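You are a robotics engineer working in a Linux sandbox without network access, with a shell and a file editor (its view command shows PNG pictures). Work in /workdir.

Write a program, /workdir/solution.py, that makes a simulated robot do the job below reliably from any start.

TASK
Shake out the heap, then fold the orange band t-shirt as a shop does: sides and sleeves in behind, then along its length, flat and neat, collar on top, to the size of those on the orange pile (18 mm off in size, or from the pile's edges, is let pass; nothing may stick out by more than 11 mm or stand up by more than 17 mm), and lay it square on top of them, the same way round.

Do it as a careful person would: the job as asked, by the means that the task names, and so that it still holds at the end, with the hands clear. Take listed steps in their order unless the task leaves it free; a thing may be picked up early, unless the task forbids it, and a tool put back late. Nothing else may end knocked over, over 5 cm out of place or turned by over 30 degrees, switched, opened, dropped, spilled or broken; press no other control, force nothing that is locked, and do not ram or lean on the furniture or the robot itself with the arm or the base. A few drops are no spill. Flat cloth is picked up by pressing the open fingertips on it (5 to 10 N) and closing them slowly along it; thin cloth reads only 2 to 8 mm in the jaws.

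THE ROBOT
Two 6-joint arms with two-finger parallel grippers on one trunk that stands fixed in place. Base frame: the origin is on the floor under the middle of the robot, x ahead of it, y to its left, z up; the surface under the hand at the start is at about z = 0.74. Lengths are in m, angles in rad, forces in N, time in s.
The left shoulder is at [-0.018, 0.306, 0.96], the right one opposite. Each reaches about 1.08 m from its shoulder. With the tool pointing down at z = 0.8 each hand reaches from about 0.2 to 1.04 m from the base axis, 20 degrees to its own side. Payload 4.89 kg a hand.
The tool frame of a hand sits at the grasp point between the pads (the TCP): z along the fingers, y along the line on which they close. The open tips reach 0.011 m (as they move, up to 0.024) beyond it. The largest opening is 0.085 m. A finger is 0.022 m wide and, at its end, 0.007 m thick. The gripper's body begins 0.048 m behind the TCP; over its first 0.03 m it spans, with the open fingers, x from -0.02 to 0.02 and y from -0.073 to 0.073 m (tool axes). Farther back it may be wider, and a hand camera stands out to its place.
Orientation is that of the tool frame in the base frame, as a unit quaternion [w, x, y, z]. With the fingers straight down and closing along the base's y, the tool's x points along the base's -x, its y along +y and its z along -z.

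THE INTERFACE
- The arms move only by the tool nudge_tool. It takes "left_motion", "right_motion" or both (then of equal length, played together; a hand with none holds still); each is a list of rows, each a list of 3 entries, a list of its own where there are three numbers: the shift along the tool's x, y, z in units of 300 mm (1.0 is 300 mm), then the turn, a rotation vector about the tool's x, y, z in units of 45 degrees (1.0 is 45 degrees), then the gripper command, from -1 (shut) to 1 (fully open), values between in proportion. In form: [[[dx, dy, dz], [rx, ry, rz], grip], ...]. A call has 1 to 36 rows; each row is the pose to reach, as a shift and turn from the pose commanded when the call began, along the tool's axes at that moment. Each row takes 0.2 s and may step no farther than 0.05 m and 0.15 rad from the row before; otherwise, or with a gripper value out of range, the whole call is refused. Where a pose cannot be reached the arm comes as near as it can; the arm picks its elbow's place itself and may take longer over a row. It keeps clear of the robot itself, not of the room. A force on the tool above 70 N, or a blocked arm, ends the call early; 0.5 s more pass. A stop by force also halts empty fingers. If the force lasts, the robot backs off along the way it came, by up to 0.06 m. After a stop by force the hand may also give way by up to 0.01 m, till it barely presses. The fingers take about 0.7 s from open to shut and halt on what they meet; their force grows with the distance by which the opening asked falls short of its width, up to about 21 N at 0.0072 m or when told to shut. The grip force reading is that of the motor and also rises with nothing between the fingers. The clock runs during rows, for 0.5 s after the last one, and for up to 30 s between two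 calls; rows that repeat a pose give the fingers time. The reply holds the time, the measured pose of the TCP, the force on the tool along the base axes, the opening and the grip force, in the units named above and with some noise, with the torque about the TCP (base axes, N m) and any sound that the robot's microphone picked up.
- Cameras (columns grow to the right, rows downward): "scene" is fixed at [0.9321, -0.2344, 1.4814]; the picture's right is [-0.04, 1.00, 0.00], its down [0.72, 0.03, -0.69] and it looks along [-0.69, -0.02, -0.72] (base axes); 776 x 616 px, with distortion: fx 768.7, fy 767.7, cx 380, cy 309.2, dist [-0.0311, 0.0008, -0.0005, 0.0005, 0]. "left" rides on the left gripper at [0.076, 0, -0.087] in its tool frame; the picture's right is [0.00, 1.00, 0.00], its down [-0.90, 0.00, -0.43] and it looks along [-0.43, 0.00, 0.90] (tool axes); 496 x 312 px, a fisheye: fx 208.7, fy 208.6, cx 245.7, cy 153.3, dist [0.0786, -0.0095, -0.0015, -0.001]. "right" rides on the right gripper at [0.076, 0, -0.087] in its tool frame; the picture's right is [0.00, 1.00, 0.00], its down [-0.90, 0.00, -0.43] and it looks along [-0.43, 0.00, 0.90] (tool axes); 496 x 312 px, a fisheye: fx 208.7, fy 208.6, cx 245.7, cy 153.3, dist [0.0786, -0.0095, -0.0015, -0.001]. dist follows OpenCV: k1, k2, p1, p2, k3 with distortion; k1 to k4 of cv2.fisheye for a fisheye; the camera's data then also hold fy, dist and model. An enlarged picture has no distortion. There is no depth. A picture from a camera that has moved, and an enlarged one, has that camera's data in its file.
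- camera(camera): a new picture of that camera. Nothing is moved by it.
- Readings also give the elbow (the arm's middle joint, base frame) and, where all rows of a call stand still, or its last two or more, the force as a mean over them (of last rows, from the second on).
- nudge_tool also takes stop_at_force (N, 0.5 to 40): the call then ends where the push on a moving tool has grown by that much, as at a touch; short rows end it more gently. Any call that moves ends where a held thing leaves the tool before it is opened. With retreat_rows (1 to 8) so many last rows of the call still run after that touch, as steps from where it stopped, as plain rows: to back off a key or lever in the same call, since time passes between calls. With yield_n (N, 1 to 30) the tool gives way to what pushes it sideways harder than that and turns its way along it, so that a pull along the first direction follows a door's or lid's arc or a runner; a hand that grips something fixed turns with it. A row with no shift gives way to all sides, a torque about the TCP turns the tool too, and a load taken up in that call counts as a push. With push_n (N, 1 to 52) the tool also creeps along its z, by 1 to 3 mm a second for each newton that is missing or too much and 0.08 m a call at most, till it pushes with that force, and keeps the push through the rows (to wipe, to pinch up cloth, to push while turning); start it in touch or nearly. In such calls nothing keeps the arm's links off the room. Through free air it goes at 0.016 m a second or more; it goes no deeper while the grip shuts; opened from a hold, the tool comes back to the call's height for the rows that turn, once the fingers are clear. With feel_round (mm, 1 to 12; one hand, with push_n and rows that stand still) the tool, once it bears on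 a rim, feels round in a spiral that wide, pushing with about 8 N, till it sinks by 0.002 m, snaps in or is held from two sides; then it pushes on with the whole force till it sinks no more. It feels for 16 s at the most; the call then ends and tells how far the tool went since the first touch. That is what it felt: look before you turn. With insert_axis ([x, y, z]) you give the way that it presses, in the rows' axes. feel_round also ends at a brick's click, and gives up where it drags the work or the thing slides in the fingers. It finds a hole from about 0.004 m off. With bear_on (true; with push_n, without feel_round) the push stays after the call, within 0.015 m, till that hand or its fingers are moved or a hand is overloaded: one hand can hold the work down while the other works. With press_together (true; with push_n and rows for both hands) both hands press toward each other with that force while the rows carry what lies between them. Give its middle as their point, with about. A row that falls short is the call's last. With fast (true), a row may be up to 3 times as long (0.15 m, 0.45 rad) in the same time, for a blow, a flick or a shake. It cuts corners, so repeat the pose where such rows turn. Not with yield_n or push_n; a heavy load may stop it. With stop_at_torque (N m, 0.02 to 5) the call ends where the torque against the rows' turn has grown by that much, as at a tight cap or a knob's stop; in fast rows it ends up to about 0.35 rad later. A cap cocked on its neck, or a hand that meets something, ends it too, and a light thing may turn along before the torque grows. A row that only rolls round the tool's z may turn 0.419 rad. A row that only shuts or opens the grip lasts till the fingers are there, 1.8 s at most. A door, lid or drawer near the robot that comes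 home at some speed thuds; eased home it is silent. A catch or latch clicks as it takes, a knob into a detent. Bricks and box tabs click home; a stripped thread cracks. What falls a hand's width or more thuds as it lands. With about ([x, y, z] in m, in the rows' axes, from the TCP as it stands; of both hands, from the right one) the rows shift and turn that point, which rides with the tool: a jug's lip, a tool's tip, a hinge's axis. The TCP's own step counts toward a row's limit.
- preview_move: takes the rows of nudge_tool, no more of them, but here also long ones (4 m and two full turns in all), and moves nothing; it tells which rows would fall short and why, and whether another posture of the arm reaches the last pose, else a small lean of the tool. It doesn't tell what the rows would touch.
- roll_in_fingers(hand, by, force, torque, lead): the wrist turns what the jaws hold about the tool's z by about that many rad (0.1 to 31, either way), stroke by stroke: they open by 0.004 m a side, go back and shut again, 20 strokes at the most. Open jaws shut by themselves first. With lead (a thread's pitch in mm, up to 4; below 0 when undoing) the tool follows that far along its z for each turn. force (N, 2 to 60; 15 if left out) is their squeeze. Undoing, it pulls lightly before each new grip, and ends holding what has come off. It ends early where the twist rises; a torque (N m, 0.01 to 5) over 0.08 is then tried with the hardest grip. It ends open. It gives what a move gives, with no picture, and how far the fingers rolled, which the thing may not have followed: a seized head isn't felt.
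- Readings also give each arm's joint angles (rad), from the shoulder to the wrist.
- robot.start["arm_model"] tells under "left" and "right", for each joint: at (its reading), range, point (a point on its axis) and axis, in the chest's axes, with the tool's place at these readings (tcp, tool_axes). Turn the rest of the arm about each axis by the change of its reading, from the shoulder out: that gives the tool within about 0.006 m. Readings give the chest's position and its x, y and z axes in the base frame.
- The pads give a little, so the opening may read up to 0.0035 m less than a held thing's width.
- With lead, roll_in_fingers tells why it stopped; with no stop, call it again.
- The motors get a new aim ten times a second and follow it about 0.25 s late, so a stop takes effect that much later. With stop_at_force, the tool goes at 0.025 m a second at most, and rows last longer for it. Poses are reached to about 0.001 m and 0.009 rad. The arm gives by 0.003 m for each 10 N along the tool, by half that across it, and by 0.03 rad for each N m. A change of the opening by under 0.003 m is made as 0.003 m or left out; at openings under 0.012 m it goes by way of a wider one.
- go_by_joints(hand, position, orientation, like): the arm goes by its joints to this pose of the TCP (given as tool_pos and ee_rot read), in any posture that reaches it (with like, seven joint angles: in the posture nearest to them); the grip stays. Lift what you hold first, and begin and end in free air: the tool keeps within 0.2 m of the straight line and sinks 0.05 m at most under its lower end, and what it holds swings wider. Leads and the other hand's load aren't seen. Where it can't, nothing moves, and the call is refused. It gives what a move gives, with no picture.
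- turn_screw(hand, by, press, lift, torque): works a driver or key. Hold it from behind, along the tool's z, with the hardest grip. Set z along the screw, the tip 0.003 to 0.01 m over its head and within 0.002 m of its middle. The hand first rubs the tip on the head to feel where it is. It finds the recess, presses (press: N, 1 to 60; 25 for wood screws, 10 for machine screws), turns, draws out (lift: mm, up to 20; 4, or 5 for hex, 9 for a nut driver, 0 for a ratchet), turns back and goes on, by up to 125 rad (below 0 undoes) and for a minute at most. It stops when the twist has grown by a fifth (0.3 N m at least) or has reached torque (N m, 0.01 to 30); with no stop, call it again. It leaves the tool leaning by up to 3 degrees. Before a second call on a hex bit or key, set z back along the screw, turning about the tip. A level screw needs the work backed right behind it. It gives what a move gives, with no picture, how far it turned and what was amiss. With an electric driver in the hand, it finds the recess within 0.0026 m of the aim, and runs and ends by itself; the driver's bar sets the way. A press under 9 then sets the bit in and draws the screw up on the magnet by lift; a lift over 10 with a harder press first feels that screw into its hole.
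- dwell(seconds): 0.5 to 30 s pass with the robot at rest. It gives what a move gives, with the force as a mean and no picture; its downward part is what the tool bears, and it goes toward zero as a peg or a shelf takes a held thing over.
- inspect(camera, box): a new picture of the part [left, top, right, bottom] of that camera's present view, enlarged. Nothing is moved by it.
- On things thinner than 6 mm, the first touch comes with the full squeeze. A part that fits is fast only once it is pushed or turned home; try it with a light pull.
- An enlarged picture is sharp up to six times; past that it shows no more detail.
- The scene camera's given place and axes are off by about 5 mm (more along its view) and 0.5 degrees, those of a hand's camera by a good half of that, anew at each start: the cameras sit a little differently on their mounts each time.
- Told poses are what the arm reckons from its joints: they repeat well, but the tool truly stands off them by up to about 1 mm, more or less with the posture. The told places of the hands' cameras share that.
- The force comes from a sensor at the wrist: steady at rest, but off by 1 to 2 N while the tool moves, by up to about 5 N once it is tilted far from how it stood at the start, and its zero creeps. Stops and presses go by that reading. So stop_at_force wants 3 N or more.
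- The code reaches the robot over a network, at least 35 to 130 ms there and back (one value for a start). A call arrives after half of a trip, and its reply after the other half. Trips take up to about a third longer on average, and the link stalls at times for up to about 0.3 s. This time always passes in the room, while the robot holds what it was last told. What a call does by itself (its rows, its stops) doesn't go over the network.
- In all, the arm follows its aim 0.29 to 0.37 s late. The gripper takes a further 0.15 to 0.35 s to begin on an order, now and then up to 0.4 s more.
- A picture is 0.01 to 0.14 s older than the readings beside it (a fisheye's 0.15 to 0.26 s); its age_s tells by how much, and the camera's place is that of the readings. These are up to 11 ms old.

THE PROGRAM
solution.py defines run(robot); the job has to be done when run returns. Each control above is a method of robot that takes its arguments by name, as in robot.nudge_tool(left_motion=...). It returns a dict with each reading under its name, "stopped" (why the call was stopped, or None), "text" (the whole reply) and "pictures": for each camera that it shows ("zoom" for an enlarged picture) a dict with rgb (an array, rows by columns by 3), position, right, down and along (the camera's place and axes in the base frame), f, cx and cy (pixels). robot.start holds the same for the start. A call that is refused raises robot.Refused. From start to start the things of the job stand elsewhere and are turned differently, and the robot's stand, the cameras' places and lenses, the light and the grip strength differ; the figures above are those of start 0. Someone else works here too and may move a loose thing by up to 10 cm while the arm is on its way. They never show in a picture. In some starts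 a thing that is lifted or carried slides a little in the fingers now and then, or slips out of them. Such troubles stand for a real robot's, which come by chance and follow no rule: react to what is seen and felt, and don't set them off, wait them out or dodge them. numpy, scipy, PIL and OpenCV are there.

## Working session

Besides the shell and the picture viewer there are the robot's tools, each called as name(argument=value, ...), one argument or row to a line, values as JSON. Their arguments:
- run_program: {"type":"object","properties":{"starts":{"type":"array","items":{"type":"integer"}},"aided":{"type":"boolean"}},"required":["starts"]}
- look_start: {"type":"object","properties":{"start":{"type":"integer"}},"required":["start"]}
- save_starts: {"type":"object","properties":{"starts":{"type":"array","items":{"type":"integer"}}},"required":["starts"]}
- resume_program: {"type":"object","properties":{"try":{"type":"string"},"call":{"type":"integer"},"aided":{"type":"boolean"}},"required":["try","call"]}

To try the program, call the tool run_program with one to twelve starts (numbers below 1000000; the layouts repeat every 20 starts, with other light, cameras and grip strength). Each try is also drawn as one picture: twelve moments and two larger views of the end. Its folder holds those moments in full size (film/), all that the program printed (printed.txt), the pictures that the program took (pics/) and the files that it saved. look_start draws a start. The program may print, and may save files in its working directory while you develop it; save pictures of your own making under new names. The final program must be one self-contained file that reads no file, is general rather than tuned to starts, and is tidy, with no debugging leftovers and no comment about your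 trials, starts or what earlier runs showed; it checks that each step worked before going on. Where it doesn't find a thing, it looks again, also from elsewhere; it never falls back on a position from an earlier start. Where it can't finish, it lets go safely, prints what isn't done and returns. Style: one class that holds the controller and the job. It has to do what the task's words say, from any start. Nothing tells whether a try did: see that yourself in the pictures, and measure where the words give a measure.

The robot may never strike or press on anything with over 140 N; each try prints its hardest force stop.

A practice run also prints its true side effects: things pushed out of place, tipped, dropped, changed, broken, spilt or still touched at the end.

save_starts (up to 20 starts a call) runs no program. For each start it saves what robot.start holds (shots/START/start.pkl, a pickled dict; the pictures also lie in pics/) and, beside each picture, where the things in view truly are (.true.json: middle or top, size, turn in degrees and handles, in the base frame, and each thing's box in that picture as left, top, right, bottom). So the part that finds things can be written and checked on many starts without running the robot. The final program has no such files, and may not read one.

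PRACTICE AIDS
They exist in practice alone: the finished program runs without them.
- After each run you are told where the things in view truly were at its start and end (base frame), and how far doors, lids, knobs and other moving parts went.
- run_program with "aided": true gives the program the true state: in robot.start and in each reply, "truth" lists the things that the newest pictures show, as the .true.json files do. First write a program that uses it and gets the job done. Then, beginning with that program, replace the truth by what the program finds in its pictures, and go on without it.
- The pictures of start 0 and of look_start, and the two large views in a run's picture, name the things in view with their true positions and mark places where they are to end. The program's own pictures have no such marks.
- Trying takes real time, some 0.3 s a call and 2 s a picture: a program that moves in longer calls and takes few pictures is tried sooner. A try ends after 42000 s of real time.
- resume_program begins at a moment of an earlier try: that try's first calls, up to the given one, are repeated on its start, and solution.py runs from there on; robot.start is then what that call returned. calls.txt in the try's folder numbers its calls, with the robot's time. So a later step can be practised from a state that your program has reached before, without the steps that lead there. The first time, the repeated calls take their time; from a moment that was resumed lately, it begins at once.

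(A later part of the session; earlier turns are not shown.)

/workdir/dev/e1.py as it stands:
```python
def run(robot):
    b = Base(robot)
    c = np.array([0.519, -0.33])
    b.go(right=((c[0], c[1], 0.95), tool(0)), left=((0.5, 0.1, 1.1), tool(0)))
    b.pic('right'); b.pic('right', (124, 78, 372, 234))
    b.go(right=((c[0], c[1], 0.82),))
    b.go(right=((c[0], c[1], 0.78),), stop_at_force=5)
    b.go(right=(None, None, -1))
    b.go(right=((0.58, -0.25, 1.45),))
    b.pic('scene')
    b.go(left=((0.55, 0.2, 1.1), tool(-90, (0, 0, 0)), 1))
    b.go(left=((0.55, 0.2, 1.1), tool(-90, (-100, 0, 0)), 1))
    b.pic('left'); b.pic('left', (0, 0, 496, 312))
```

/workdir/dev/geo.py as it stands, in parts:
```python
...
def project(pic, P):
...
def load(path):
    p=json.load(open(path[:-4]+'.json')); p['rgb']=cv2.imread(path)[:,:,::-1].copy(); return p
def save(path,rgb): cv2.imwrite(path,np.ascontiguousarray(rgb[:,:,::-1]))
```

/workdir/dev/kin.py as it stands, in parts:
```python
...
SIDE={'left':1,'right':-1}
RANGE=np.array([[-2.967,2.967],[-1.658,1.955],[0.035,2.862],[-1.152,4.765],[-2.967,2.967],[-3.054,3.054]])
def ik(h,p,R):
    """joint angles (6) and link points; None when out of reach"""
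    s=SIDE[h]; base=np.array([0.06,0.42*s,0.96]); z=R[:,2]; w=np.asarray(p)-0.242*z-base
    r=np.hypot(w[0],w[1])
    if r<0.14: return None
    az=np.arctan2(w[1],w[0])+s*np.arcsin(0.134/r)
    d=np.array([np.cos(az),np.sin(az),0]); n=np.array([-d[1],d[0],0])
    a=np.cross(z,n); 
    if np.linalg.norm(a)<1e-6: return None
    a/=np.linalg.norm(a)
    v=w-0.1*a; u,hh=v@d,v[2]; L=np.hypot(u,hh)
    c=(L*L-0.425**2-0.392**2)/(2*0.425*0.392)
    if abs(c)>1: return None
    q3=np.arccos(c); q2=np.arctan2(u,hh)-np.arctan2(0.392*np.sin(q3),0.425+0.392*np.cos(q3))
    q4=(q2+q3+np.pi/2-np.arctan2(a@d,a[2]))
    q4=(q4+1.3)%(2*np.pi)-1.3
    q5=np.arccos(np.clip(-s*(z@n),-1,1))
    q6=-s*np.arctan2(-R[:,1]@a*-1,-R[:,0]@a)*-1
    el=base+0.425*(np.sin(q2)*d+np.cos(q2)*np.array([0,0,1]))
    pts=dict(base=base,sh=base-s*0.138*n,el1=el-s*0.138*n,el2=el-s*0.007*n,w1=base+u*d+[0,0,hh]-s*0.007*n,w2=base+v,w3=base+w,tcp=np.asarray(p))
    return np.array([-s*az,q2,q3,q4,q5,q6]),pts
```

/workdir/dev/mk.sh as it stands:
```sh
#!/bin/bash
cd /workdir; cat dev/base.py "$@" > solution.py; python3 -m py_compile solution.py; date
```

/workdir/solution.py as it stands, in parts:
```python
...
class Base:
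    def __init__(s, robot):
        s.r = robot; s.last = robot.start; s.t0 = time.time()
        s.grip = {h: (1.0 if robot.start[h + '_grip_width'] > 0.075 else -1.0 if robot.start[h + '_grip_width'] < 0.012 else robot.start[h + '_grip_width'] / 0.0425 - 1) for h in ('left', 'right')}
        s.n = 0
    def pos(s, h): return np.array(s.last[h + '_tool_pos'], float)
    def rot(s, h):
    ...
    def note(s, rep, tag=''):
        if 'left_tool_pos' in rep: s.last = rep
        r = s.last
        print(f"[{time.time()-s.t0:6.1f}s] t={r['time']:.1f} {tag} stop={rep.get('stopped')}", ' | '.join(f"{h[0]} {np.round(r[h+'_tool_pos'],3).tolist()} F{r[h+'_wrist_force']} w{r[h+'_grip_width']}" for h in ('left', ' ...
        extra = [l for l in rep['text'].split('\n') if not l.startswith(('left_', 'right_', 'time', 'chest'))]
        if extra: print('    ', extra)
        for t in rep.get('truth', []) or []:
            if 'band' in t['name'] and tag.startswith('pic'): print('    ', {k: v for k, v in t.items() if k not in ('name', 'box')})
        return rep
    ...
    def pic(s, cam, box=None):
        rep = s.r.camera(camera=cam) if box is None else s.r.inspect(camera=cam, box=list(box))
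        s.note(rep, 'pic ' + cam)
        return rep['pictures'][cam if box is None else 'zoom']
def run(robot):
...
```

```bash
cd /workdir/dev; sed -i 's/q6=-s\*np.arctan2(-R\[:,1\]@a\*-1,-R\[:,0\]@a)\*-1/q6=-s*np.arctan2(R[:,1]@a,-R[:,0]@a)/' kin.py
cat > base.py <<'EOF'
import time, pickle, os, sys, json
import numpy as np, cv2
from scipy.spatial.transform import Rotation as Rot
sys.path.insert(0, '/workdir/dev')
from geo import project, grid, save
from kin import ik, RANGE, SIDE

HANDS = ('left', 'right')
DOWN = np.diag([-1.0, 1.0, -1.0])
TABLE = 0.74
X0, X1, Y0, Y1, RES = 0.15, 1.25, -1.0, 0.2, 0.002
GX, GY = np.meshgrid(np.arange(X0, X1, RES), np.arange(Y0, Y1, RES), indexing='ij')
def tool(yaw=0.0, lean=(0, 0, 0)):
    """fingers down, turned by yaw (deg) about base z, then leaned by a base-frame rotation vector (deg)"""
    return Rot.from_rotvec(np.radians(lean)).as_matrix() @ Rot.from_euler('z', yaw, degrees=True).as_matrix() @ DOWN
def unit(v): v = np.asarray(v, float); return v / (np.linalg.norm(v) + 1e-12)
def ang(v): return np.degrees(np.arctan2(v[1], v[0]))
def P3(p, z): return np.array([p[0], p[1], z], float)
def G(width): return float(np.clip(width / 0.0425 - 1, -1, 1))
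def disk(r): n = max(1, int(round(r / RES))); return cv2.getStructuringElement(cv2.MORPH_ELLIPSE, (2 * n + 1, 2 * n + 1))
def cell(p): return int(round((p[1] - Y0) / RES)), int(round((p[0] - X0) / RES))
def reach_ok(h, p, R, elbow=0.3):
    r = ik(h, p, R)
    return r is not None and r[0][2] > elbow and np.all(r[0] > RANGE[:, 0] + 0.03) and np.all(r[0] < RANGE[:, 1] - 0.03)
def posed(h, p, yaw):
    """tool at this yaw, leaned outward as little as reach needs"""
    out = unit([p[0] - 0.06, p[1] - 0.42 * SIDE[h], 0]); axis = np.cross(out, [0, 0, 1])
    for a in range(0, 91, 3):
        R = tool(yaw, a * axis)
        if reach_ok(h, p, R): return R
    return tool(yaw, 45 * axis)
def near_yaw(yaw, to): return (yaw - to + 90) % 180 - 90 + to

class Base:
    def __init__(s, robot):
        s.r = robot; s.last = robot.start; s.t0 = time.time()
        s.grip = {h: (-1.0 if robot.start[h + '_finger_force'] > 8 else G(robot.start[h + '_grip_width'])) for h in HANDS}
        s.n = 0; s.f = open('log.txt', 'a'); s.truth = {}
        d = os.getcwd().split('start')[-1]; s.k = int(''.join(c for c in d.split('_')[0] if c.isdigit()) or 0)
        s.mount = (np.array([0.076, 0, -0.087]), np.array([[0, 1, 0], [-0.903, 0, -0.43], [-0.43, 0, 0.903]]))
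    def log(s, *a): print(*a, file=s.f, flush=True)
    def pos(s, h): return np.array(s.last[h + '_tool_pos'], float)
    def rot(s, h):
        w, x, y, z = s.last[h + '_ee_rot']; return Rot.from_quat([x, y, z, w]).as_matrix()
    def yaw(s, h):
        q = s.last[h + '_joint angles']; return np.degrees(SIDE[h] * (q[6] - q[0]))
    def width(s, h): return s.last[h + '_grip_width']
    def force(s, h): return np.array(s.last[h + '_wrist_force'])
    def note(s, rep, tag=''):
        if 'left_tool_pos' in rep: s.last = rep
        r = s.last; s.n += 1
        s.log(f"#{s.n} [{time.time()-s.t0:.0f}s] t={r['time']:.1f} {tag}", ('STOP ' + str(rep['stopped'])) if rep.get('stopped') else '', ' | '.join(f"{h[0]} {np.round(r[h+'_tool_pos'],3).tolist()} F{r[h+'_wrist_force']} w{r[h+'_grip_width']}" for h in HANDS).replace(', ', ','))
        extra = [l for l in rep['text'].split('\n') if not l.startswith(('left_', 'right_', 'time', 'chest', 'taken')) and 'joints allow' not in l and 'its own' not in l]
        if extra: s.log('    !', extra)
        for t in rep.get('truth', []) or []:
            if 'band' in t['name']:
                s.truth = t
                if tag.startswith('pic'): s.log('    T', json.dumps({k: t[k] for k in ('own_corners', 'neck', 'lies_open', 'top_z') if k in t}).replace(', ', ','))
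        return rep
    def rows(s, h, poses):
        p0, R0 = s.pos(h), s.rot(h)
        return [[(R0.T @ (np.asarray(p) - p0) / 0.3).tolist(), (Rot.from_matrix(R0.T @ R).as_rotvec() / (np.pi / 4)).tolist(), float(np.clip(g, -1, 1))] for p, R, g in poses]
    def play(s, paths, tag='', **kw):
        n = max(len(p) for p in paths.values())
        paths = {h: list(p) + [p[-1]] * (n - len(p)) for h, p in paths.items()}
        for i in range(0, n, 36):
            rep = s.note(s.r.nudge_tool(**{h + '_motion': s.rows(h, p[i:i + 36]) for h, p in paths.items()}, **kw), f'{tag}({min(36, n - i)})')
            for h, p in paths.items(): s.grip[h] = p[i:i + 36][-1][2]
            if rep['stopped']: break
        return rep
    def plan(s, ways, step=0.045, turn=0.135, cur=None):
        """ways: {hand: [(p, R or None, g or None, step), ...]} equal length"""
        cur = cur or {h: (s.pos(h), s.rot(h), s.grip[h]) for h in ways}; out = {h: [] for h in ways}
        for k in range(max(len(w) for w in ways.values())):
            nxt = {}; n = 1
            for h in ways:
                w = tuple(ways[h][k]) if k < len(ways[h]) else (); w = w + (None,) * (4 - len(w))
                nxt[h] = (cur[h][0] if w[0] is None else np.asarray(w[0], float), cur[h][1] if w[1] is None else w[1], cur[h][2] if w[2] is None else w[2])
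                n = max(n, np.linalg.norm(nxt[h][0] - cur[h][0]) / (w[3] or step), Rot.from_matrix(cur[h][1].T @ nxt[h][1]).magnitude() / turn)
            n = int(np.ceil(n))
            for h in ways:
                rv = Rot.from_matrix(cur[h][1].T @ nxt[h][1]).as_rotvec()
                for i in range(1, n + 1):
                    a = i / n
                    out[h].append((cur[h][0] + a * (nxt[h][0] - cur[h][0]), cur[h][1] @ Rot.from_rotvec(a * rv).as_matrix(), cur[h][2] + a * (nxt[h][2] - cur[h][2])))
            cur = nxt
        return out
    def go(s, left=None, right=None, step=0.045, turn=None, tag='go', **kw):
        ways = {h: (w if isinstance(w, list) else [w]) for h, w in (('left', left), ('right', right)) if w is not None}
        fast = step > 0.048 or any(len(w) > 3 and w[3] and w[3] > 0.048 for ws in ways.values() for w in ws)
        if fast: kw['fast'] = True
        return s.play(s.plan(ways, step, turn or (0.35 if fast else 0.135)), tag, **kw)
    def pic(s, cam, box=None):
        rep = s.r.camera(camera=cam) if box is None else s.r.inspect(camera=cam, box=[int(v) for v in box])
        s.note(rep, 'pic ' + cam)
        return rep['pictures'][cam if box is None else 'zoom']
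    def zoom(s, h, c, radius):
        """enlarged picture round the point c"""
        R = s.rot(h); ax = s.mount[1] @ R.T; pos = s.pos(h) + R @ s.mount[0]
        cam = dict(position=pos, right=ax[0], down=ax[1], along=ax[2], f=208.7, cx=246, cy=154, dist=[0.08, -0.01, 0, 0], model='fisheye')
        u, v = project(cam, c); half = np.clip(215 * np.arctan(radius / np.linalg.norm(c - pos)), 40, 190)
        u = np.clip(u, half, 495 - half); v = np.clip(v, 12, 299); hv = min(half, v, 311 - v)
        return s.pic(h, (u - half, v - hv, u + half, v + hv))
    def flat(s, pic, z=TABLE + 0.005):
        U = project(pic, np.stack([GX, GY, np.full_like(GX, z)], -1)).astype(np.float32)
        return cv2.remap(pic['rgb'], U[..., 0], U[..., 1], cv2.INTER_LINEAR)
    def orange(s, im):
        f = cv2.GaussianBlur(im.astype(np.float32), (0, 0), 0.7); r, g, b = f[..., 0], f[..., 1], f[..., 2]
        hue = (g - b) / np.maximum(r - b, 1); sat = (r - b) / np.maximum(r, 1)
        lit = (r > 35) & (sat > 0.3) & (GX > 0.265) & (GY > -0.89) & (GY < 0.08)
        wood = np.percentile(hue[lit], 80)
        return ((r > 30) & (sat > 0.35) & (hue < wood - 0.125) & (hue > 0.1)).astype(np.uint8)
    def blobs(s, m):
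        m = cv2.morphologyEx(m, cv2.MORPH_CLOSE, disk(0.004))
        cs, _ = cv2.findContours(m, cv2.RETR_EXTERNAL, cv2.CHAIN_APPROX_NONE); m = np.zeros_like(m); cv2.drawContours(m, cs, -1, 1, -1)
        m = cv2.morphologyEx(m, cv2.MORPH_OPEN, disk(0.006))
        n, lab, st, _ = cv2.connectedComponentsWithStats(m)
        return [(lab == i).astype(np.uint8) for i in np.argsort(-st[:, 4]) if i and st[i, 4] * RES ** 2 > 0.004]
    def points(s, m): return np.stack([GX[m > 0], GY[m > 0]], -1)
    def dump(s, name, im, m=None, marks=()):
        im = im.copy()
        if m is not None: cv2.drawContours(im, cv2.findContours(m, cv2.RETR_EXTERNAL, cv2.CHAIN_APPROX_NONE)[0], -1, (0, 255, 0), 1)
        for p in marks: cv2.circle(im, cell(p), 5, (0, 0, 255), 2)
        for i, p in enumerate(s.truth.get('own_corners', []) + ([s.truth['neck']] if 'neck' in s.truth else [])): cv2.putText(im, 'HhSsN'[i], tuple(np.add(cell(p), (-5, 5)).tolist()), 0, 0.5, (255, 255, 255), 2)
        save(f'v_{name}.png', im)
EOF
cat > e3.py <<'EOF'
class Exp(Base):
    pile = None
    def survey(s, name, c=(0.6, -0.28), radius=0.42, z=1.28, park=True):
        p = np.array([min(c[0] + 0.03, 0.62), c[1], z])
        def up(h): return (s.pos(h) + [0, 0, 0.07 if s.pos(h)[2] < 0.9 else 0], None, 1.0 if s.grip[h] > 0 else 0.3, 0.04)
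        s.go(right=[up('right'), (p, posed('right', p, 0), 1)], left=[up('left'), ((0.5, 0.17, 1.0), tool(-30), 1)], step=0.12, tag='view')
        im = s.flat(s.zoom('right', P3(c, TABLE), radius)); m = s.orange(im)
        m[(GX < 0.1) | (GY > 0.15)] = 0
        if s.pile is None:
            bl = s.blobs(m); s.pile = min(bl[:2], key=lambda b: s.points(b)[:, 1].mean())
        m[cv2.dilate(s.pile, disk(0.012)) > 0] = 0
        s.im, s.m = im, s.blobs(m)[0]; s.name = name
        s.dump(name, im, s.m); s.log('    area', s.m.sum() * RES ** 2)
        return s.points(s.m)
    def tip(s, pts, d, inset=0.022):
        """grasp point just inside the outline's extreme along d, and the way the tip points"""
        e = pts[np.argmax(pts @ d)]; near = pts[np.linalg.norm(pts - e, axis=1) < 0.05]
        out = unit(e - near.mean(0)); return e - inset * out, out
    def pinch(s, grabs):
        """grabs: {hand: (xy, yaw)}"""
        w = s.opening; ways = {}
        for h, (p, yaw) in grabs.items():
            R = posed(h, P3(p, 0.77), yaw)
            ways[h] = [(P3(p, 0.85), R, G(w)), (P3(p, TABLE + s.tipz + 0.006), R, G(w), 0.05)]
        s.dump(s.name, s.im, s.m, [p for p, _ in grabs.values()])
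        s.go(**ways, step=0.11, tag='down')
        gs = [G(w)] * 2 + list(np.linspace(G(w), -1, s.nclose + 1)[1:]) + [-1]
        s.play({h: [(s.pos(h), s.rot(h), g) for g in gs] for h in grabs}, 'pinch', push_n=s.push)
    def closing(s, h, out):
        return near_yaw(ang(out) - (90 if s.along else 0), -40 if h == 'left' else 10)
    def release(s, hands):
        s.go(**{h: [(None, None, G(0.05)), (None, None, G(0.05))] for h in hands}, tag='open')
    def one(s, p, out, top, end):
        h = 'right'; yaw = s.closing(h, out)
        s.pinch({h: (p, yaw)})
        R = posed(h, top, yaw)
        way = [(s.pos(h) + [0, 0, 0.03], None, -1, 0.04), (P3(0.5 * (p + top[:2]), 1.1), tool(yaw)), (top, R)]
        for i in range(s.shakes): way += [(top + [0, 0.05, -0.03], R, -1, 0.14), (top + [0, -0.05, 0.0], R, -1, 0.14)]
        way += [(top, R)]
        s.go(right=way, step=0.1, tag='lift')
        s.zoom('left', top - [0, 0, 0.35], 0.45)
        s.log('    held', s.width(h))
        mid = 0.35 * top + 0.65 * P3(end, 0.79); mid[2] = 0.93
        s.go(right=[(mid, posed(h, mid, yaw)), (P3(end, 0.785), posed(h, P3(end, 0.785), yaw), -1, 0.06)], step=0.08, tag='lay')
        s.release([h])
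    def two(s, a, oa, b, ob, xend):
        ya, yb = s.closing('left', oa), s.closing('right', ob)
        s.pinch({'left': (a, ya), 'right': (b, yb)})
        d = np.linalg.norm(a - b); turn = 90 - ang(a - b); yc = -0.24
        def at(x, z, dist, frac=1.0):
            c = (1 - frac) * (a + b) / 2 + frac * np.array([x, yc]); th = np.radians(90 - turn * (1 - frac)); u = np.array([np.cos(th), np.sin(th)]) * dist / 2
            pl, pr = P3(c + u, z), P3(c - u, z)
            return dict(left=(pl, posed('left', pl, ya + frac * turn), -1), right=(pr, posed('right', pr, yb + frac * turn), -1))
        def go(ws, **kw): return s.go(**{h: [w[h] for w in ws] for h in HANDS}, **kw)
        go([at(0.5, 0.8, d, 0), at(0.5, 1.0, d, 0.3), at(0.5, 1.15, d, 0.7), at(0.5, 1.25, d)], step=0.08, tag='lift2')
        go([at(0.5, 1.25, d + 0.2)], step=0.01, stop_at_force=3.5, tag='stretch')
        d2 = np.linalg.norm(s.pos('left') - s.pos('right')); s.log('    dist', d, d2)
        s.pic('scene')
        ws = []
        for i in range(max(1, s.shakes)): ws += [at(0.55, 1.22, d2 - 0.01), at(0.45, 1.25, d2 - 0.01)]
        go(ws + [at(0.42, 1.25, d2 - 0.01)], step=0.13, tag='shake')
        go([at(0.45, 1.1, d2 - 0.01), at(0.62, 0.9, d2 - 0.01), at(xend, 0.78, d2 - 0.01)], step=0.07, tag='lay2')
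        ends = s.pos('left')[:2], s.pos('right')[:2]
        s.release(HANDS)
        return ends
    def run(s):
        k = s.k % 100
        s.opening = (0.06, 0.045, 0.08)[k % 3]; s.tipz = {0.06: 0.019, 0.045: 0.022, 0.08: 0.013}[s.opening]
        s.along = (k // 3) % 2; s.push = 7; s.nclose = 4; s.shakes = 2 if k % 2 else 0
        s.log('cfg', s.opening, s.along, s.shakes)
        pts = s.survey('0', (0.5, -0.45), 0.4, 1.2)
        a = np.radians(k * 67); p, out = s.tip(pts, np.array([np.cos(a), np.sin(a)]))
        s.one(p, out, np.array([0.5, -0.2, 1.42]), np.array([0.88, -0.5]))
        pts = s.survey('1')
        p, out = s.tip(pts, unit(pts[np.argmax(np.linalg.norm(pts - [0.88, -0.5], axis=1))] - [0.88, -0.5]))
        s.one(p, out, np.array([0.6, -0.06, 1.42]), np.array([0.76, -0.6]))
        pts = s.survey('2')
        b, ob = s.tip(pts, unit([0.2, -1])); a, oa = s.tip(pts, unit(pts[np.argmax(np.linalg.norm(pts - b, axis=1))] - b))
        el, er = s.two(a, oa, b, ob, 0.76)
        pts = s.survey('3')
        c, oc = s.tip(pts, np.array([-1.0, 0]))
        if k % 2: a, oa = s.tip(pts, unit([0.4, 1])); s.two(a, oa, c, oc, 0.78)
        else: b, ob = s.tip(pts, unit([0.4, -1])); s.two(c, oc, b, ob, 0.78)
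        s.survey('4')

def run(robot):
    Exp(robot).run()
EOF
cat > mock0.py <<'EOF'
import sys, os, pickle, numpy as np, cv2, importlib.util
from scipy.spatial.transform import Rotation as Rot
sys.path.insert(0,'/workdir/dev')
from geo import *; from kin import *
class Refused(Exception): pass
class Mock:
    Refused=Refused
    def __init__(s,i):
        s.start=pickle.load(open(f'/workdir/shots/{i}/start.pkl','rb')); s.t=0; s.st={}; s.shape=0
        for h in SIDE:
            w,x,y,z=s.start[h+'_ee_rot']; s.st[h]=[np.array(s.start[h+'_tool_pos']),Rot.from_quat([x,y,z,w]).as_matrix(),1.0]
    def rep(s,text=''):
        r=dict(time=s.t,stopped=None,text=text,pictures={})
        for h,(p,R,g) in s.st.items():
            x,y,z,w=Rot.from_matrix(R).as_quat(); q=ik(h,p,R); q=list(q[0]) if q else [0]*6
            r.update({h+'_tool_pos':list(p),h+'_ee_rot':[w,x,y,z],h+'_wrist_force':[0,0,0],h+'_grip_width':round(max(0.005,(g+1)*0.0425),4),h+'_finger_force':0,h+'_joint angles':q[:2]+[0]+q[2:]})
        return r
    def nudge_tool(s,left_motion=None,right_motion=None,fast=False,**kw):
        txt=''
        for h,m in (('left',left_motion),('right',right_motion)):
            if m is None: continue
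            assert 1<=len(m)<=36; p0,R0,_=s.st[h]; pp,RR=p0,R0
            for i,(d,r,g) in enumerate(m):
                p=p0+R0@np.array(d)*0.3; R=R0@Rot.from_rotvec(np.array(r)*np.pi/4).as_matrix(); k=3 if fast else 1
                assert np.linalg.norm(p-pp)<=0.05*k and Rot.from_matrix(RR.T@R).magnitude()<=0.15*k and -1<=g<=1,(h,i)
                q=ik(h,p,R)
                if q is None or np.any(q[0]<RANGE[:,0]) or np.any(q[0]>RANGE[:,1]): txt+=f'{h} row {i} out of reach {np.round(p,2)} {None if q is None else np.round(q[0],2)}\n'
                pp,RR=p,R
            if kw.get('stop_at_force'): p=p0+0.1*(p-p0)
            s.st[h]=[p,R,g]; n=len(m)
        s.t+=n*0.2+0.6
        return s.rep(txt.strip())
    def tex(s):
        im=np.full((550,600,3),(210,165,105),np.uint8); c=lambda P:np.array([[(y+1)/0.002,(x-0.15)/0.002] for x,y in P],np.int32)
        cv2.fillPoly(im,[c([(0.33,-0.75),(0.57,-0.75),(0.57,-0.54),(0.33,-0.54)])],(190,90,45))
        S=[[(0.41,-0.26),(0.49,-0.43),(0.62,-0.39),(0.56,-0.24)],[(0.88,-0.5),(0.6,-0.4),(0.48,-0.2),(0.7,-0.25)],[(0.76,-0.6),(0.55,-0.2),(0.6,-0.02),(0.75,-0.2)],[(0.76,-0.55),(0.38,-0.15),(0.76,0.07)]]
        cv2.fillPoly(im,[c(S[min(s.shape,3)])],(190,90,45)); return im
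    def inspect(s,camera,box):
        assert 0<=box[0]<box[2]<=496 and 0<=box[1]<box[3]<=312,box
        p,R,_=s.st[camera]; ax=np.array([[0,1,0],[-0.903,0,-0.43],[-0.43,0,0.903]])@R.T; pos=p+R@[0.076,0,-0.087]
        u,v=(box[0]+box[2])/2-246,(box[1]+box[3])/2-154; r=np.hypot(u,v)+1e-9; t=r/212
        al=np.array([np.sin(t)*u/r,np.sin(t)*v/r,np.cos(t)])@ax; ri=np.cross(ax[1],al); ri/=np.linalg.norm(ri); dn=np.cross(al,ri)
        f=248/np.tan(max(box[2]-box[0],box[3]-box[1])/2/210); U,V=np.meshgrid(np.arange(496.)-248,np.arange(496.)-248)
        D=U[...,None]/f*ri+V[...,None]/f*dn+al; P=pos+D*((0.745-pos[2])/D[...,2])[...,None]
        rgb=cv2.remap(s.tex(),((P[...,1]+1)/0.002).astype('f4'),((P[...,0]-0.15)/0.002).astype('f4'),1)
        if camera=='right': s.shape+=1
        r=s.rep(); r['pictures']['zoom']=dict(rgb=rgb,position=pos,right=ri,down=dn,along=al,f=f,cx=248,cy=248); return r
    def camera(s,camera):
        r=s.rep(); r['pictures'][camera]=s.start['pictures'][camera]; return r
for k in map(int,sys.argv[1:]):
    d=f'/tmp/mock/m_start{k}'; os.system(f'rm -rf {d}; mkdir -p {d}'); os.chdir(d)
    sp=importlib.util.spec_from_file_location('sol','/workdir/solution.py'); m=importlib.util.module_from_spec(sp); sp.loader.exec_module(m)
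    r=Mock(k%20); m.run(r); print(k,'t',round(r.t,1),[l[:150] for l in open('log.txt') if 'reach' in l])
EOF
./mk.sh dev/e3.py; python3 mock0.py 100 101 102 103 104 105 106 107 108 109 110 111
```

```text
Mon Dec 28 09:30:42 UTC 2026
100 t 58.4 []
101 t 60.4 []
102 t 58.6 []
103 t 62.2 []
104 t 58.6 []
105 t 61.6 []
106 t 58.2 []
107 t 60.6 []
108 t 58.4 []
109 t 62.0 []
110 t 58.2 []
111 t 61.8 []
```

```bash
cd /workdir/dev; python3 -c "
from base import *; from geo import load
import glob
b=Base.__new__(Base); ims=[]
for s in (21,22,25,27):
    p=load(sorted(glob.glob(f'../runs/003_start{s}/pics/*zoom.png'))[1]); im=b.flat(p); m=b.orange(im)
    for bl in b.blobs(m): cv2.drawContours(im,cv2.findContours(bl,0,1)[0],-1,(0,255,0),1)
    ims.append(im[50:330,150:470])
for s in (14,17,10,2):
    p=pickle.load(open(f'../shots/{s}/start.pkl','rb'))['pictures']['right']; im=b.flat(p); m=b.orange(im)
    for bl in b.blobs(m): cv2.drawContours(im,cv2.findContours(bl,0,1)[0],-1,(0,255,0),1)
    ims.append(im[50:330,90:410])
save('o.png',np.vstack([np.hstack(ims[:4]),np.hstack(ims[4:])]))
"; cat /tmp/mock/m_start101/log.txt | cut -c1-150 | head -20
```

```text
cfg 0.045 0 2
#1 [0s] t=1.2 view(3)  l [0.5,0.17,1.0] F[0,0,0] w0.085 | r [0.53,-0.45,1.2] F[0,0,0] w0.085
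    ! ['']
#2 [0s] t=1.2 pic right  l [0.5,0.17,1.0] F[0,0,0] w0.085 | r [0.53,-0.45,1.2] F[0,0,0] w0.085
    ! ['']
    area 0.025144
#3 [0s] t=3.0 down(6)  l [0.5,0.17,1.0] F[0,0,0] w0.085 | r [0.549,-0.259,0.768] F[0,0,0] w0.045
    ! ['']
#4 [0s] t=5.0 pinch(7)  l [0.5,0.17,1.0] F[0,0,0] w0.085 | r [0.549,-0.259,0.768] F[0,0,0] w0.005
    ! ['']
#5 [0s] t=8.4 lift(14)  l [0.5,0.17,1.0] F[0,0,0] w0.085 | r [0.5,-0.2,1.42] F[0,0,0] w0.005
    ! ['']
#6 [0s] t=8.4 pic left  l [0.5,0.17,1.0] F[0,0,0] w0.085 | r [0.5,-0.2,1.42] F[0,0,0] w0.005
    ! ['']
    held 0.005
#7 [0s] t=11.4 lay(12)  l [0.5,0.17,1.0] F[0,0,0] w0.085 | r [0.88,-0.5,0.785] F[0,0,0] w0.005
    ! ['']
#8 [0s] t=12.4 open(2)  l [0.5,0.17,1.0] F[0,0,0] w0.085 | r [0.88,-0.5,0.785] F[0,0,0] w0.05
    ! ['']
#9 [0s] t=14.4 view(7)  l [0.5,0.17,1.0] F[0,0,0] w0.085 | r [0.62,-0.28,1.28] F[0,0,0] w0.085
```

View /workdir/dev/o.png

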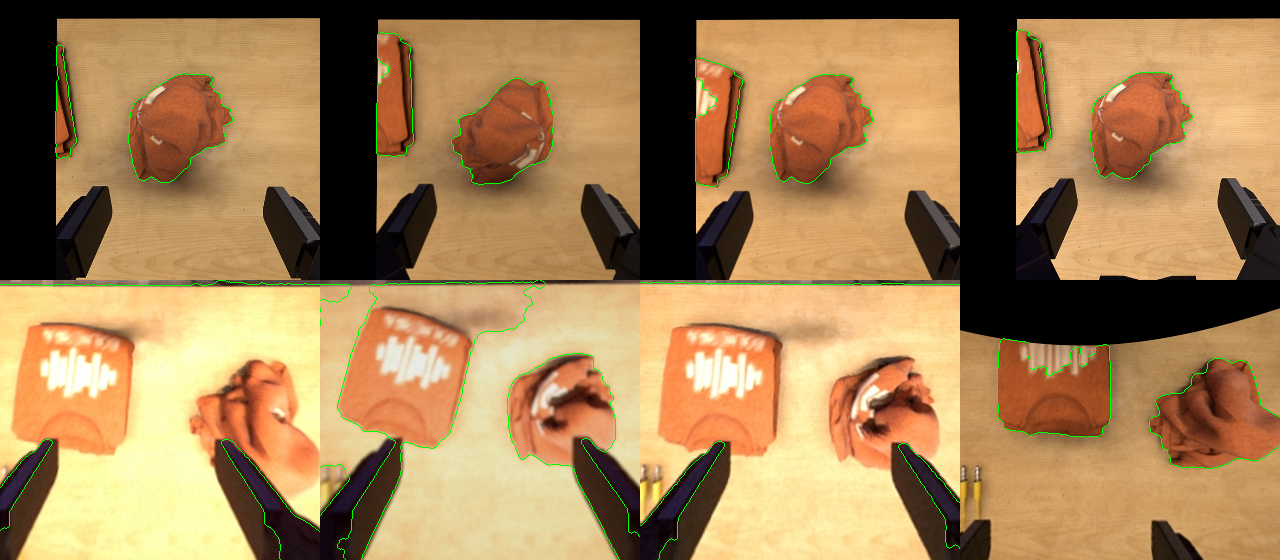

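```bash
cd /workdir/dev; python3 -c "
from base import *; from geo import load
import glob
b=Base.__new__(Base)
for s in range(21,29):
  o=[]
  for f in ('000_right','005_right','006_zoom'):
    p=load(f'../runs/003_start{s}/pics/{f}.png'); im=b.flat(p).astype(float); r,g,bb=im[...,0],im[...,1],im[...,2]; hue=(g-bb)/np.maximum(r-bb,1)
    sh=(np.hypot(GX-0.52,GY+0.34)<0.05)&(r>30); wd=(GX>0.3)&(GX<0.4)&(GY>-0.42)&(GY<-0.15)&(r>30)
    o.append(f'{f} shirt {np.round(np.percentile(hue[sh],[10,50,80]),2)} wood {np.round(np.percentile(hue[wd],[2,50]),2)} R{np.median(r[wd]):.0f}')
  print(s,' | '.join(o))
"
sed -i 's/wood = np.percentile(hue\[lit\], 80)/wood = min(np.percentile(hue[lit \& (r < 250)], 80), 0.6)/' base.py; ./mk.sh dev/e3.py; python3 mock0.py 101
```

```text
21 000_right shirt [0.23 0.33 0.41] wood [0.58 0.62] R243 | 005_right shirt [0.3  0.32 0.33] wood [0.56 0.59] R240 | 006_zoom shirt [0.3  0.31 0.32] wood [0.56 0.58] R191
22 000_right shirt [0.24 0.29 0.32] wood [0.54 0.58] R232 | 005_right shirt [0.3  0.32 0.33] wood [0.56 0.59] R230 | 006_zoom shirt [0.29 0.31 0.32] wood [0.54 0.55] R187
23 000_right shirt [0.23 0.28 0.3 ] wood [0.58 0.62] R239 | 005_right shirt [0.29 0.32 0.33] wood [0.57 0.59] R237 | 006_zoom shirt [0.28 0.31 0.31] wood [0.56 0.58] R183
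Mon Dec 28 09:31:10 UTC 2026
101 t 60.4 []Traceback (most recent call last):
  File "<string>", line 8, in <module>
    p=load(f'../runs/003_start{s}/pics/{f}.png'); im=b.flat(p).astype(float); r,g,bb=im[...,0],im[...,1],im[...,2]; hue=(g-bb)/np.maximum(r-bb,1)
  File "/workdir/dev/geo.py", line 31, in load
    p=json.load(open(path[:-4]+'.json')); p['rgb']=cv2.imread(path)[:,:,::-1].copy(); return p
                ~~~~^^^^^^^^^^^^^^^^^^^
FileNotFoundError: [Errno 2] No such file or directory: '../runs/003_start24/pics/005_right.json'
```

run_program(
  starts=[100,101,102,103,104,105,106,107,108,109,110,111],
  aided=true,
)

```text
start 100: the program ran to its end; ended at 95 s after 38 calls; force stops 0; side effects: none; picture: runs/004_start100/film.png
truly, at the start (base frame, m): orange band t-shirt middle [0.519, -0.33, 0.775], its own corners (two of the hem, then the upper outer ends) [[0.438, -0.325, 0.742], [0.514, -0.307, 0.741], [0.536, -0.428, 0.741], [0.458, -0.257, 0.743]], the middle of its top edge [0.61, -0.382, 0.741], 17% lying open; folded orange t-shirt middle [0.42, -0.708, 0.771], turned -90.0 degrees; red patch lead middle [0.45, 0.046, 0.743]; folded orange t-shirt middle [0.429, -0.705, 0.75], turned -93.0 degrees; red patch plug middle [0.317, 0.031, 0.747], turned -100.0 degrees; red patch plug middle [0.317, 0.059, 0.747], turned -134.0 degrees; yellow patch plug middle [0.657, -0.781, 0.747], turned -101.0 degrees; blue patch lead middle [0.451, -0.865, 0.743]; yellow patch plug middle [0.657, -0.809, 0.747], turned -167.0 degrees; blue patch plug middle [0.317, -0.851, 0.747], turned -116.0 degrees; green patch plug middle [0.657, -0.846, 0.747], turned -127.0 degrees; blue patch plug middle [0.317, -0.879, 0.747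], turned -100.0 degrees; green patch plug middle [0.657, -0.874, 0.747], turned -100.0 degrees
truly, at the end (base frame, m): orange band t-shirt middle [0.608, -0.265, 0.751], its own corners (two of the hem, then the upper outer ends) [[0.853, -0.393, 0.748], [0.812, -0.132, 0.758], [0.467, -0.084, 0.742], [0.476, -0.452, 0.741]], the middle of its top edge [0.482, -0.261, 0.744], 68% lying open; red patch lead middle [0.45, 0.046, 0.743]; red patch plug middle [0.317, 0.059, 0.747], turned -134.0 degrees; red patch plug middle [0.317, 0.031, 0.747], turned -100.0 degrees

start 101: the program ran to its end; ended at 92 s after 38 calls; force stops 0; side effects: none; picture: runs/004_start101/film.png
truly, at the start (base frame, m): orange band t-shirt middle [0.502, -0.35, 0.775], its own corners (two of the hem, then the upper outer ends) [[0.582, -0.354, 0.742], [0.506, -0.373, 0.741], [0.485, -0.252, 0.741], [0.562, -0.423, 0.743]], the middle of its top edge [0.41, -0.297, 0.741], 17% lying open; red patch lead middle [0.45, 0.046, 0.743]; folded orange t-shirt middle [0.45, -0.665, 0.771], turned -83.0 degrees; folded orange t-shirt middle [0.462, -0.655, 0.75], turned -86.0 degrees; red patch plug middle [0.317, 0.031, 0.747], turned -100.0 degrees; red patch plug middle [0.317, 0.059, 0.747], turned -134.0 degrees
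truly, at the end (base frame, m): orange band t-shirt middle [0.66, -0.241, 0.75], its own corners (two of the hem, then the upper outer ends) [[0.789, -0.046, 0.797], [0.672, -0.066, 0.742], [0.497, -0.257, 0.743], [0.77, -0.413, 0.758]], the middle of its top edge [0.583, -0.427, 0.742], 57% lying open; red patch lead middle [0.45, 0.046, 0.743]; red patch plug middle [0.317, 0.059, 0.747], turned -134.0 degrees; red patch plug middle [0.317, 0.031, 0.747], turned -100.0 degrees

start 102: the program ran to its end; ended at 99 s after 39 calls; force stops 0; side effects: none; picture: runs/004_start102/film.png
truly, at the start (base frame, m): orange band t-shirt middle [0.519, -0.33, 0.775], its own corners (two of the hem, then the upper outer ends) [[0.438, -0.325, 0.742], [0.514, -0.307, 0.741], [0.536, -0.428, 0.741], [0.458, -0.257, 0.743]], the middle of its top edge [0.61, -0.382, 0.741], 17% lying open; folded orange t-shirt middle [0.438, -0.624, 0.771], turned -90.0 degrees; folded orange t-shirt middle [0.447, -0.621, 0.75], turned -93.0 degrees; red patch lead middle [0.45, 0.046, 0.743]; red patch plug middle [0.317, 0.031, 0.747], turned -100.0 degrees; red patch plug middle [0.317, 0.059, 0.747], turned -134.0 degrees; blue patch plug middle [0.317, -0.851, 0.747], turned -116.0 degrees
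truly, at the end (base frame, m): orange band t-shirt middle [0.745, -0.181, 0.752], its own corners (two of the hem, then the upper outer ends) [[0.581, -0.292, 0.751], [0.808, -0.439, 0.76], [0.607, -0.225, 0.741], [0.738, 0.046, 0.749]], the middle of its top edge [0.782, -0.006, 0.742], 41% lying open; red patch lead middle [0.45, 0.046, 0.743]; red patch plug middle [0.317, 0.059, 0.747], turned -134.0 degrees; red patch plug middle [0.317, 0.031, 0.747], turned -100.0 degrees

start 103: the program ran to its end; ended at 93 s after 38 calls; force stops 0; side effects: none; picture: runs/004_start103/film.png
truly, at the start (base frame, m): orange band t-shirt middle [0.518, -0.33, 0.775], its own corners (two of the hem, then the upper outer ends) [[0.438, -0.326, 0.742], [0.514, -0.307, 0.741], [0.536, -0.428, 0.741], [0.458, -0.257, 0.743]], the middle of its top edge [0.61, -0.383, 0.741], 17% lying open; folded orange t-shirt middle [0.45, -0.651, 0.771], turned -73.0 degrees; folded orange t-shirt middle [0.459, -0.638, 0.75], turned -75.0 degrees; red patch lead middle [0.45, 0.045, 0.743]; blue patch plug middle [0.317, -0.851, 0.747], turned -116.0 degrees; blue patch lead middle [0.45, -0.865, 0.743]; blue patch plug middle [0.317, -0.879, 0.747], turned -100.0 degrees; red patch plug middle [0.317, 0.031, 0.747], turned -100.0 degrees; red patch plug middle [0.317, 0.059, 0.747], turned -134.0 degrees; yellow patch plug middle [0.657, -0.781, 0.747], turned -101.0 degrees; yellow patch plug middle [0.657, -0.809, 0.747], turned -167.0 degrees; green patch plug middle [0.657, -0.846, 0.747], turned -127.0 degrees; green patch plug middle [0.657, -0.874, 0.747], turned -100.0 degrees
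truly, at the end (base frame, m): orange band t-shirt middle [0.72, -0.216, 0.75], its own corners (two of the hem, then the upper outer ends) [[0.591, -0.233, 0.746], [0.782, -0.488, 0.743], [0.524, -0.32, 0.751], [0.76, 0.008, 0.755]], the middle of its top edge [0.713, -0.163, 0.742], 43% lying open; red patch lead middle [0.45, 0.045, 0.743]; red patch plug middle [0.317, 0.059, 0.747], turned -134.0 degrees; red patch plug middle [0.317, 0.031, 0.747], turned -100.0 degrees

start 104: the program ran to its end; ended at 83 s after 38 calls; force stops 0; side effects: none; picture: runs/004_start104/film.png
truly, at the start (base frame, m): orange band t-shirt middle [0.502, -0.35, 0.775], its own corners (two of the hem, then the upper outer ends) [[0.582, -0.354, 0.742], [0.506, -0.373, 0.741], [0.485, -0.252, 0.741], [0.562, -0.423, 0.743]], the middle of its top edge [0.41, -0.297, 0.741], 17% lying open; red patch lead middle [0.45, 0.046, 0.743]; folded orange t-shirt middle [0.48, -0.649, 0.771], turned -79.0 degrees; folded orange t-shirt middle [0.491, -0.637, 0.75], turned -81.0 degrees; red patch plug middle [0.317, 0.031, 0.747], turned -100.0 degrees; red patch plug middle [0.317, 0.059, 0.747], turned -134.0 degrees
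truly, at the end (base frame, m): orange band t-shirt middle [0.691, -0.227, 0.755], its own corners (two of the hem, then the upper outer ends) [[0.555, -0.19, 0.743], [0.475, -0.263, 0.748], [0.771, -0.137, 0.761], [0.628, -0.272, 0.761]], the middle of its top edge [0.789, -0.318, 0.759], 33% lying open; red patch lead middle [0.45, 0.046, 0.743]; red patch plug middle [0.317, 0.059, 0.747], turned -134.0 degrees; red patch plug middle [0.317, 0.031, 0.747], turned -100.0 degrees

start 105: the program ran to its end; ended at 90 s after 39 calls; force stops 3, the hardest at 70 N; side effects: none; picture: runs/004_start105/film.png
truly, at the start (base frame, m): orange band t-shirt middle [0.502, -0.35, 0.775], its own corners (two of the hem, then the upper outer ends) [[0.582, -0.354, 0.742], [0.506, -0.373, 0.741], [0.485, -0.252, 0.741], [0.562, -0.423, 0.743]], the middle of its top edge [0.41, -0.297, 0.741], 17% lying open; folded orange t-shirt middle [0.482, -0.614, 0.771], turned -102.0 degrees; folded orange t-shirt middle [0.492, -0.617, 0.75], turned -104.0 degrees; red patch lead middle [0.45, 0.046, 0.743]; red patch plug middle [0.317, 0.031, 0.747], turned -100.0 degrees; red patch plug middle [0.317, 0.059, 0.747], turned -134.0 degrees
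truly, at the end (base frame, m): orange band t-shirt middle [0.502, -0.35, 0.775], its own corners (two of the hem, then the upper outer ends) [[0.582, -0.354, 0.742], [0.506, -0.373, 0.741], [0.485, -0.252, 0.741], [0.562, -0.423, 0.743]], the middle of its top edge [0.41, -0.297, 0.741], 17% lying open; red patch lead middle [0.45, 0.046, 0.743]; red patch plug middle [0.317, 0.059, 0.747], turned -134.0 degrees; red patch plug middle [0.317, 0.031, 0.747], turned -100.0 degrees

start 106: the program ran to its end; ended at 95 s after 38 calls; force stops 0; side effects: none; picture: runs/004_start106/film.png
truly, at the start (base frame, m): orange band t-shirt middle [0.502, -0.35, 0.775], its own corners (two of the hem, then the upper outer ends) [[0.582, -0.354, 0.742], [0.506, -0.373, 0.741], [0.485, -0.252, 0.741], [0.562, -0.423, 0.743]], the middle of its top edge [0.41, -0.297, 0.741], 17% lying open; folded orange t-shirt middle [0.476, -0.624, 0.771], turned -110.0 degrees; folded orange t-shirt middle [0.486, -0.622, 0.75], turned -112.0 degrees; red patch lead middle [0.45, 0.046, 0.743]; blue patch plug middle [0.317, -0.851, 0.747], turned -116.0 degrees; red patch plug middle [0.317, 0.031, 0.747], turned -100.0 degrees; red patch plug middle [0.317, 0.059, 0.747], turned -134.0 degrees; blue patch lead middle [0.451, -0.865, 0.743]; blue patch plug middle [0.317, -0.879, 0.747], turned -100.0 degrees; yellow patch plug middle [0.657, -0.781, 0.747], turned -101.0 degrees
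truly, at the end (base frame, m): orange band t-shirt middle [0.738, -0.277, 0.754], its own corners (two of the hem, then the upper outer ends) [[0.78, -0.047, 0.744], [0.551, -0.122, 0.743], [0.67, -0.193, 0.755], [0.685, -0.39, 0.745]], the middle of its top edge [0.744, -0.447, 0.742], 35% lying open; red patch lead middle [0.45, 0.046, 0.743]; red patch plug middle [0.317, 0.059, 0.747], turned -134.0 degrees; red patch plug middle [0.317, 0.031, 0.747], turned -100.0 degrees

start 107: the program ran to its end; ended at 98 s after 39 calls; force stops 2, the hardest at 70 N; side effects: none; picture: runs/004_start107/film.png
truly, at the start (base frame, m): orange band t-shirt middle [0.502, -0.35, 0.775], its own corners (two of the hem, then the upper outer ends) [[0.582, -0.354, 0.742], [0.506, -0.373, 0.741], [0.485, -0.252, 0.741], [0.562, -0.423, 0.743]], the middle of its top edge [0.41, -0.297, 0.741], 17% lying open; folded orange t-shirt middle [0.44, -0.639, 0.771], turned -86.0 degrees; folded orange t-shirt middle [0.451, -0.631, 0.75], turned -88.0 degrees; red patch lead middle [0.45, 0.046, 0.743]; red patch plug middle [0.317, 0.031, 0.747], turned -100.0 degrees; red patch plug middle [0.317, 0.059, 0.747], turned -134.0 degrees
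truly, at the end (base frame, m): orange band t-shirt middle [0.502, -0.35, 0.775], its own corners (two of the hem, then the upper outer ends) [[0.582, -0.354, 0.742], [0.506, -0.373, 0.741], [0.485, -0.252, 0.741], [0.562, -0.423, 0.743]], the middle of its top edge [0.41, -0.297, 0.741], 17% lying open; red patch lead middle [0.45, 0.046, 0.743]; red patch plug middle [0.317, 0.059, 0.747], turned -134.0 degrees; red patch plug middle [0.317, 0.031, 0.747], turned -100.0 degrees

start 108: the program ran to its end; ended at 75 s after 38 calls; force stops 2, the hardest at 70 N; side effects: none; picture: runs/004_start108/film.png
truly, at the start (base frame, m): orange band t-shirt middle [0.502, -0.35, 0.775], its own corners (two of the hem, then the upper outer ends) [[0.582, -0.354, 0.742], [0.506, -0.373, 0.741], [0.485, -0.252, 0.741], [0.562, -0.423, 0.743]], the middle of its top edge [0.41, -0.297, 0.741], 17% lying open; folded orange t-shirt middle [0.446, -0.633, 0.771], turned -106.0 degrees; folded orange t-shirt middle [0.456, -0.634, 0.75], turned -108.0 degrees; red patch plug middle [0.317, 0.031, 0.747], turned -100.0 degrees; red patch plug middle [0.317, 0.059, 0.747], turned -134.0 degrees; red patch lead middle [0.45, 0.046, 0.743]; yellow patch plug middle [0.657, -0.781, 0.747], turned -101.0 degrees; yellow patch plug middle [0.657, -0.809, 0.747], turned -167.0 degrees; blue patch lead middle [0.451, -0.865, 0.743]; green patch plug middle [0.657, -0.846, 0.747], turned -127.0 degrees
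truly, at the end (base frame, m): orange band t-shirt middle [0.501, -0.35, 0.775], its own corners (two of the hem, then the upper outer ends) [[0.582, -0.354, 0.742], [0.506, -0.373, 0.741], [0.485, -0.252, 0.741], [0.562, -0.423, 0.743]], the middle of its top edge [0.41, -0.297, 0.741], 17% lying open; red patch lead middle [0.45, 0.046, 0.743]; red patch plug middle [0.317, 0.059, 0.747], turned -134.0 degrees; red patch plug middle [0.317, 0.031, 0.747], turned -100.0 degrees

start 109: the program ran to its end; ended at 91 s after 38 calls; force stops 1, the hardest at 70 N; side effects: none; picture: runs/004_start109/film.png
truly, at the start (base frame, m): orange band t-shirt middle [0.502, -0.35, 0.775], its own corners (two of the hem, then the upper outer ends) [[0.582, -0.354, 0.742], [0.506, -0.373, 0.741], [0.485, -0.252, 0.741], [0.562, -0.423, 0.743]], the middle of its top edge [0.41, -0.297, 0.741], 17% lying open; folded orange t-shirt middle [0.429, -0.683, 0.771], turned -96.0 degrees; folded orange t-shirt middle [0.438, -0.685, 0.75], turned -98.0 degrees; red patch lead middle [0.45, 0.046, 0.743]; red patch plug middle [0.317, 0.031, 0.747], turned -100.0 degrees; red patch plug middle [0.317, 0.059, 0.747], turned -134.0 degrees; yellow patch plug middle [0.657, -0.781, 0.747], turned -101.0 degrees
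truly, at the end (base frame, m): orange band t-shirt middle [0.725, -0.257, 0.758], its own corners (two of the hem, then the upper outer ends) [[0.747, -0.071, 0.763], [0.828, -0.094, 0.742], [0.711, -0.275, 0.741], [0.785, -0.415, 0.756]], the middle of its top edge [0.57, -0.345, 0.754], 29% lying open; red patch lead middle [0.45, 0.046, 0.743]; red patch plug middle [0.317, 0.059, 0.747], turned -134.0 degrees; red patch plug middle [0.317, 0.031, 0.747], turned -100.0 degrees

start 110: the program ran to its end; ended at 105 s after 39 calls; force stops 2, the hardest at 70 N; side effects: none; picture: runs/004_start110/film.png
truly, at the start (base frame, m): orange band t-shirt middle [0.502, -0.35, 0.775], its own corners (two of the hem, then the upper outer ends) [[0.582, -0.354, 0.742], [0.506, -0.373, 0.741], [0.485, -0.252, 0.741], [0.562, -0.423, 0.743]], the middle of its top edge [0.41, -0.297, 0.741], 17% lying open; folded orange t-shirt middle [0.463, -0.645, 0.771], turned -95.0 degrees; folded orange t-shirt middle [0.473, -0.646, 0.75], turned -98.0 degrees; red patch lead middle [0.45, 0.046, 0.743]; red patch plug middle [0.317, 0.031, 0.747], turned -100.0 degrees; red patch plug middle [0.317, 0.059, 0.747], turned -134.0 degrees
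truly, at the end (base frame, m): orange band t-shirt middle [0.502, -0.35, 0.775], its own corners (two of the hem, then the upper outer ends) [[0.582, -0.354, 0.742], [0.506, -0.373, 0.741], [0.485, -0.252, 0.741], [0.562, -0.423, 0.743]], the middle of its top edge [0.41, -0.297, 0.741], 17% lying open; red patch lead middle [0.45, 0.046, 0.743]; red patch plug middle [0.317, 0.059, 0.747], turned -134.0 degrees; red patch plug middle [0.317, 0.031, 0.747], turned -100.0 degrees

start 111: the program ran to its end; ended at 92 s after 38 calls; force stops 0; side effects: none; picture: runs/004_start111/film.png
truly, at the start (base frame, m): orange band t-shirt middle [0.519, -0.33, 0.775], its own corners (two of the hem, then the upper outer ends) [[0.438, -0.325, 0.742], [0.514, -0.307, 0.741], [0.536, -0.428, 0.741], [0.458, -0.257, 0.743]], the middle of its top edge [0.61, -0.382, 0.741], 17% lying open; folded orange t-shirt middle [0.449, -0.678, 0.771], turned -90.0 degrees; folded orange t-shirt middle [0.458, -0.675, 0.75], turned -93.0 degrees; red patch lead middle [0.45, 0.046, 0.743]; red patch plug middle [0.317, 0.031, 0.747], turned -100.0 degrees; red patch plug middle [0.317, 0.059, 0.747], turned -134.0 degrees; blue patch lead middle [0.451, -0.865, 0.743]; blue patch plug middle [0.317, -0.851, 0.747], turned -116.0 degrees; yellow patch plug middle [0.657, -0.781, 0.747], turned -101.0 degrees; blue patch plug middle [0.317, -0.879, 0.747], turned -100.0 degrees; yellow patch plug middle [0.657, -0.809, 0.747], turned -167.0 degrees
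truly, at the end (base frame, m): orange band t-shirt middle [0.672, -0.207, 0.747], its own corners (two of the hem, then the upper outer ends) [[0.531, -0.456, 0.746], [0.759, -0.418, 0.754], [0.758, -0.068, 0.745], [0.514, -0.113, 0.747]], the middle of its top edge [0.704, -0.002, 0.742], 73% lying open; red patch lead middle [0.45, 0.046, 0.743]; red patch plug middle [0.317, 0.059, 0.747], turned -134.0 degrees; red patch plug middle [0.317, 0.031, 0.747], turned -100.0 degrees
```

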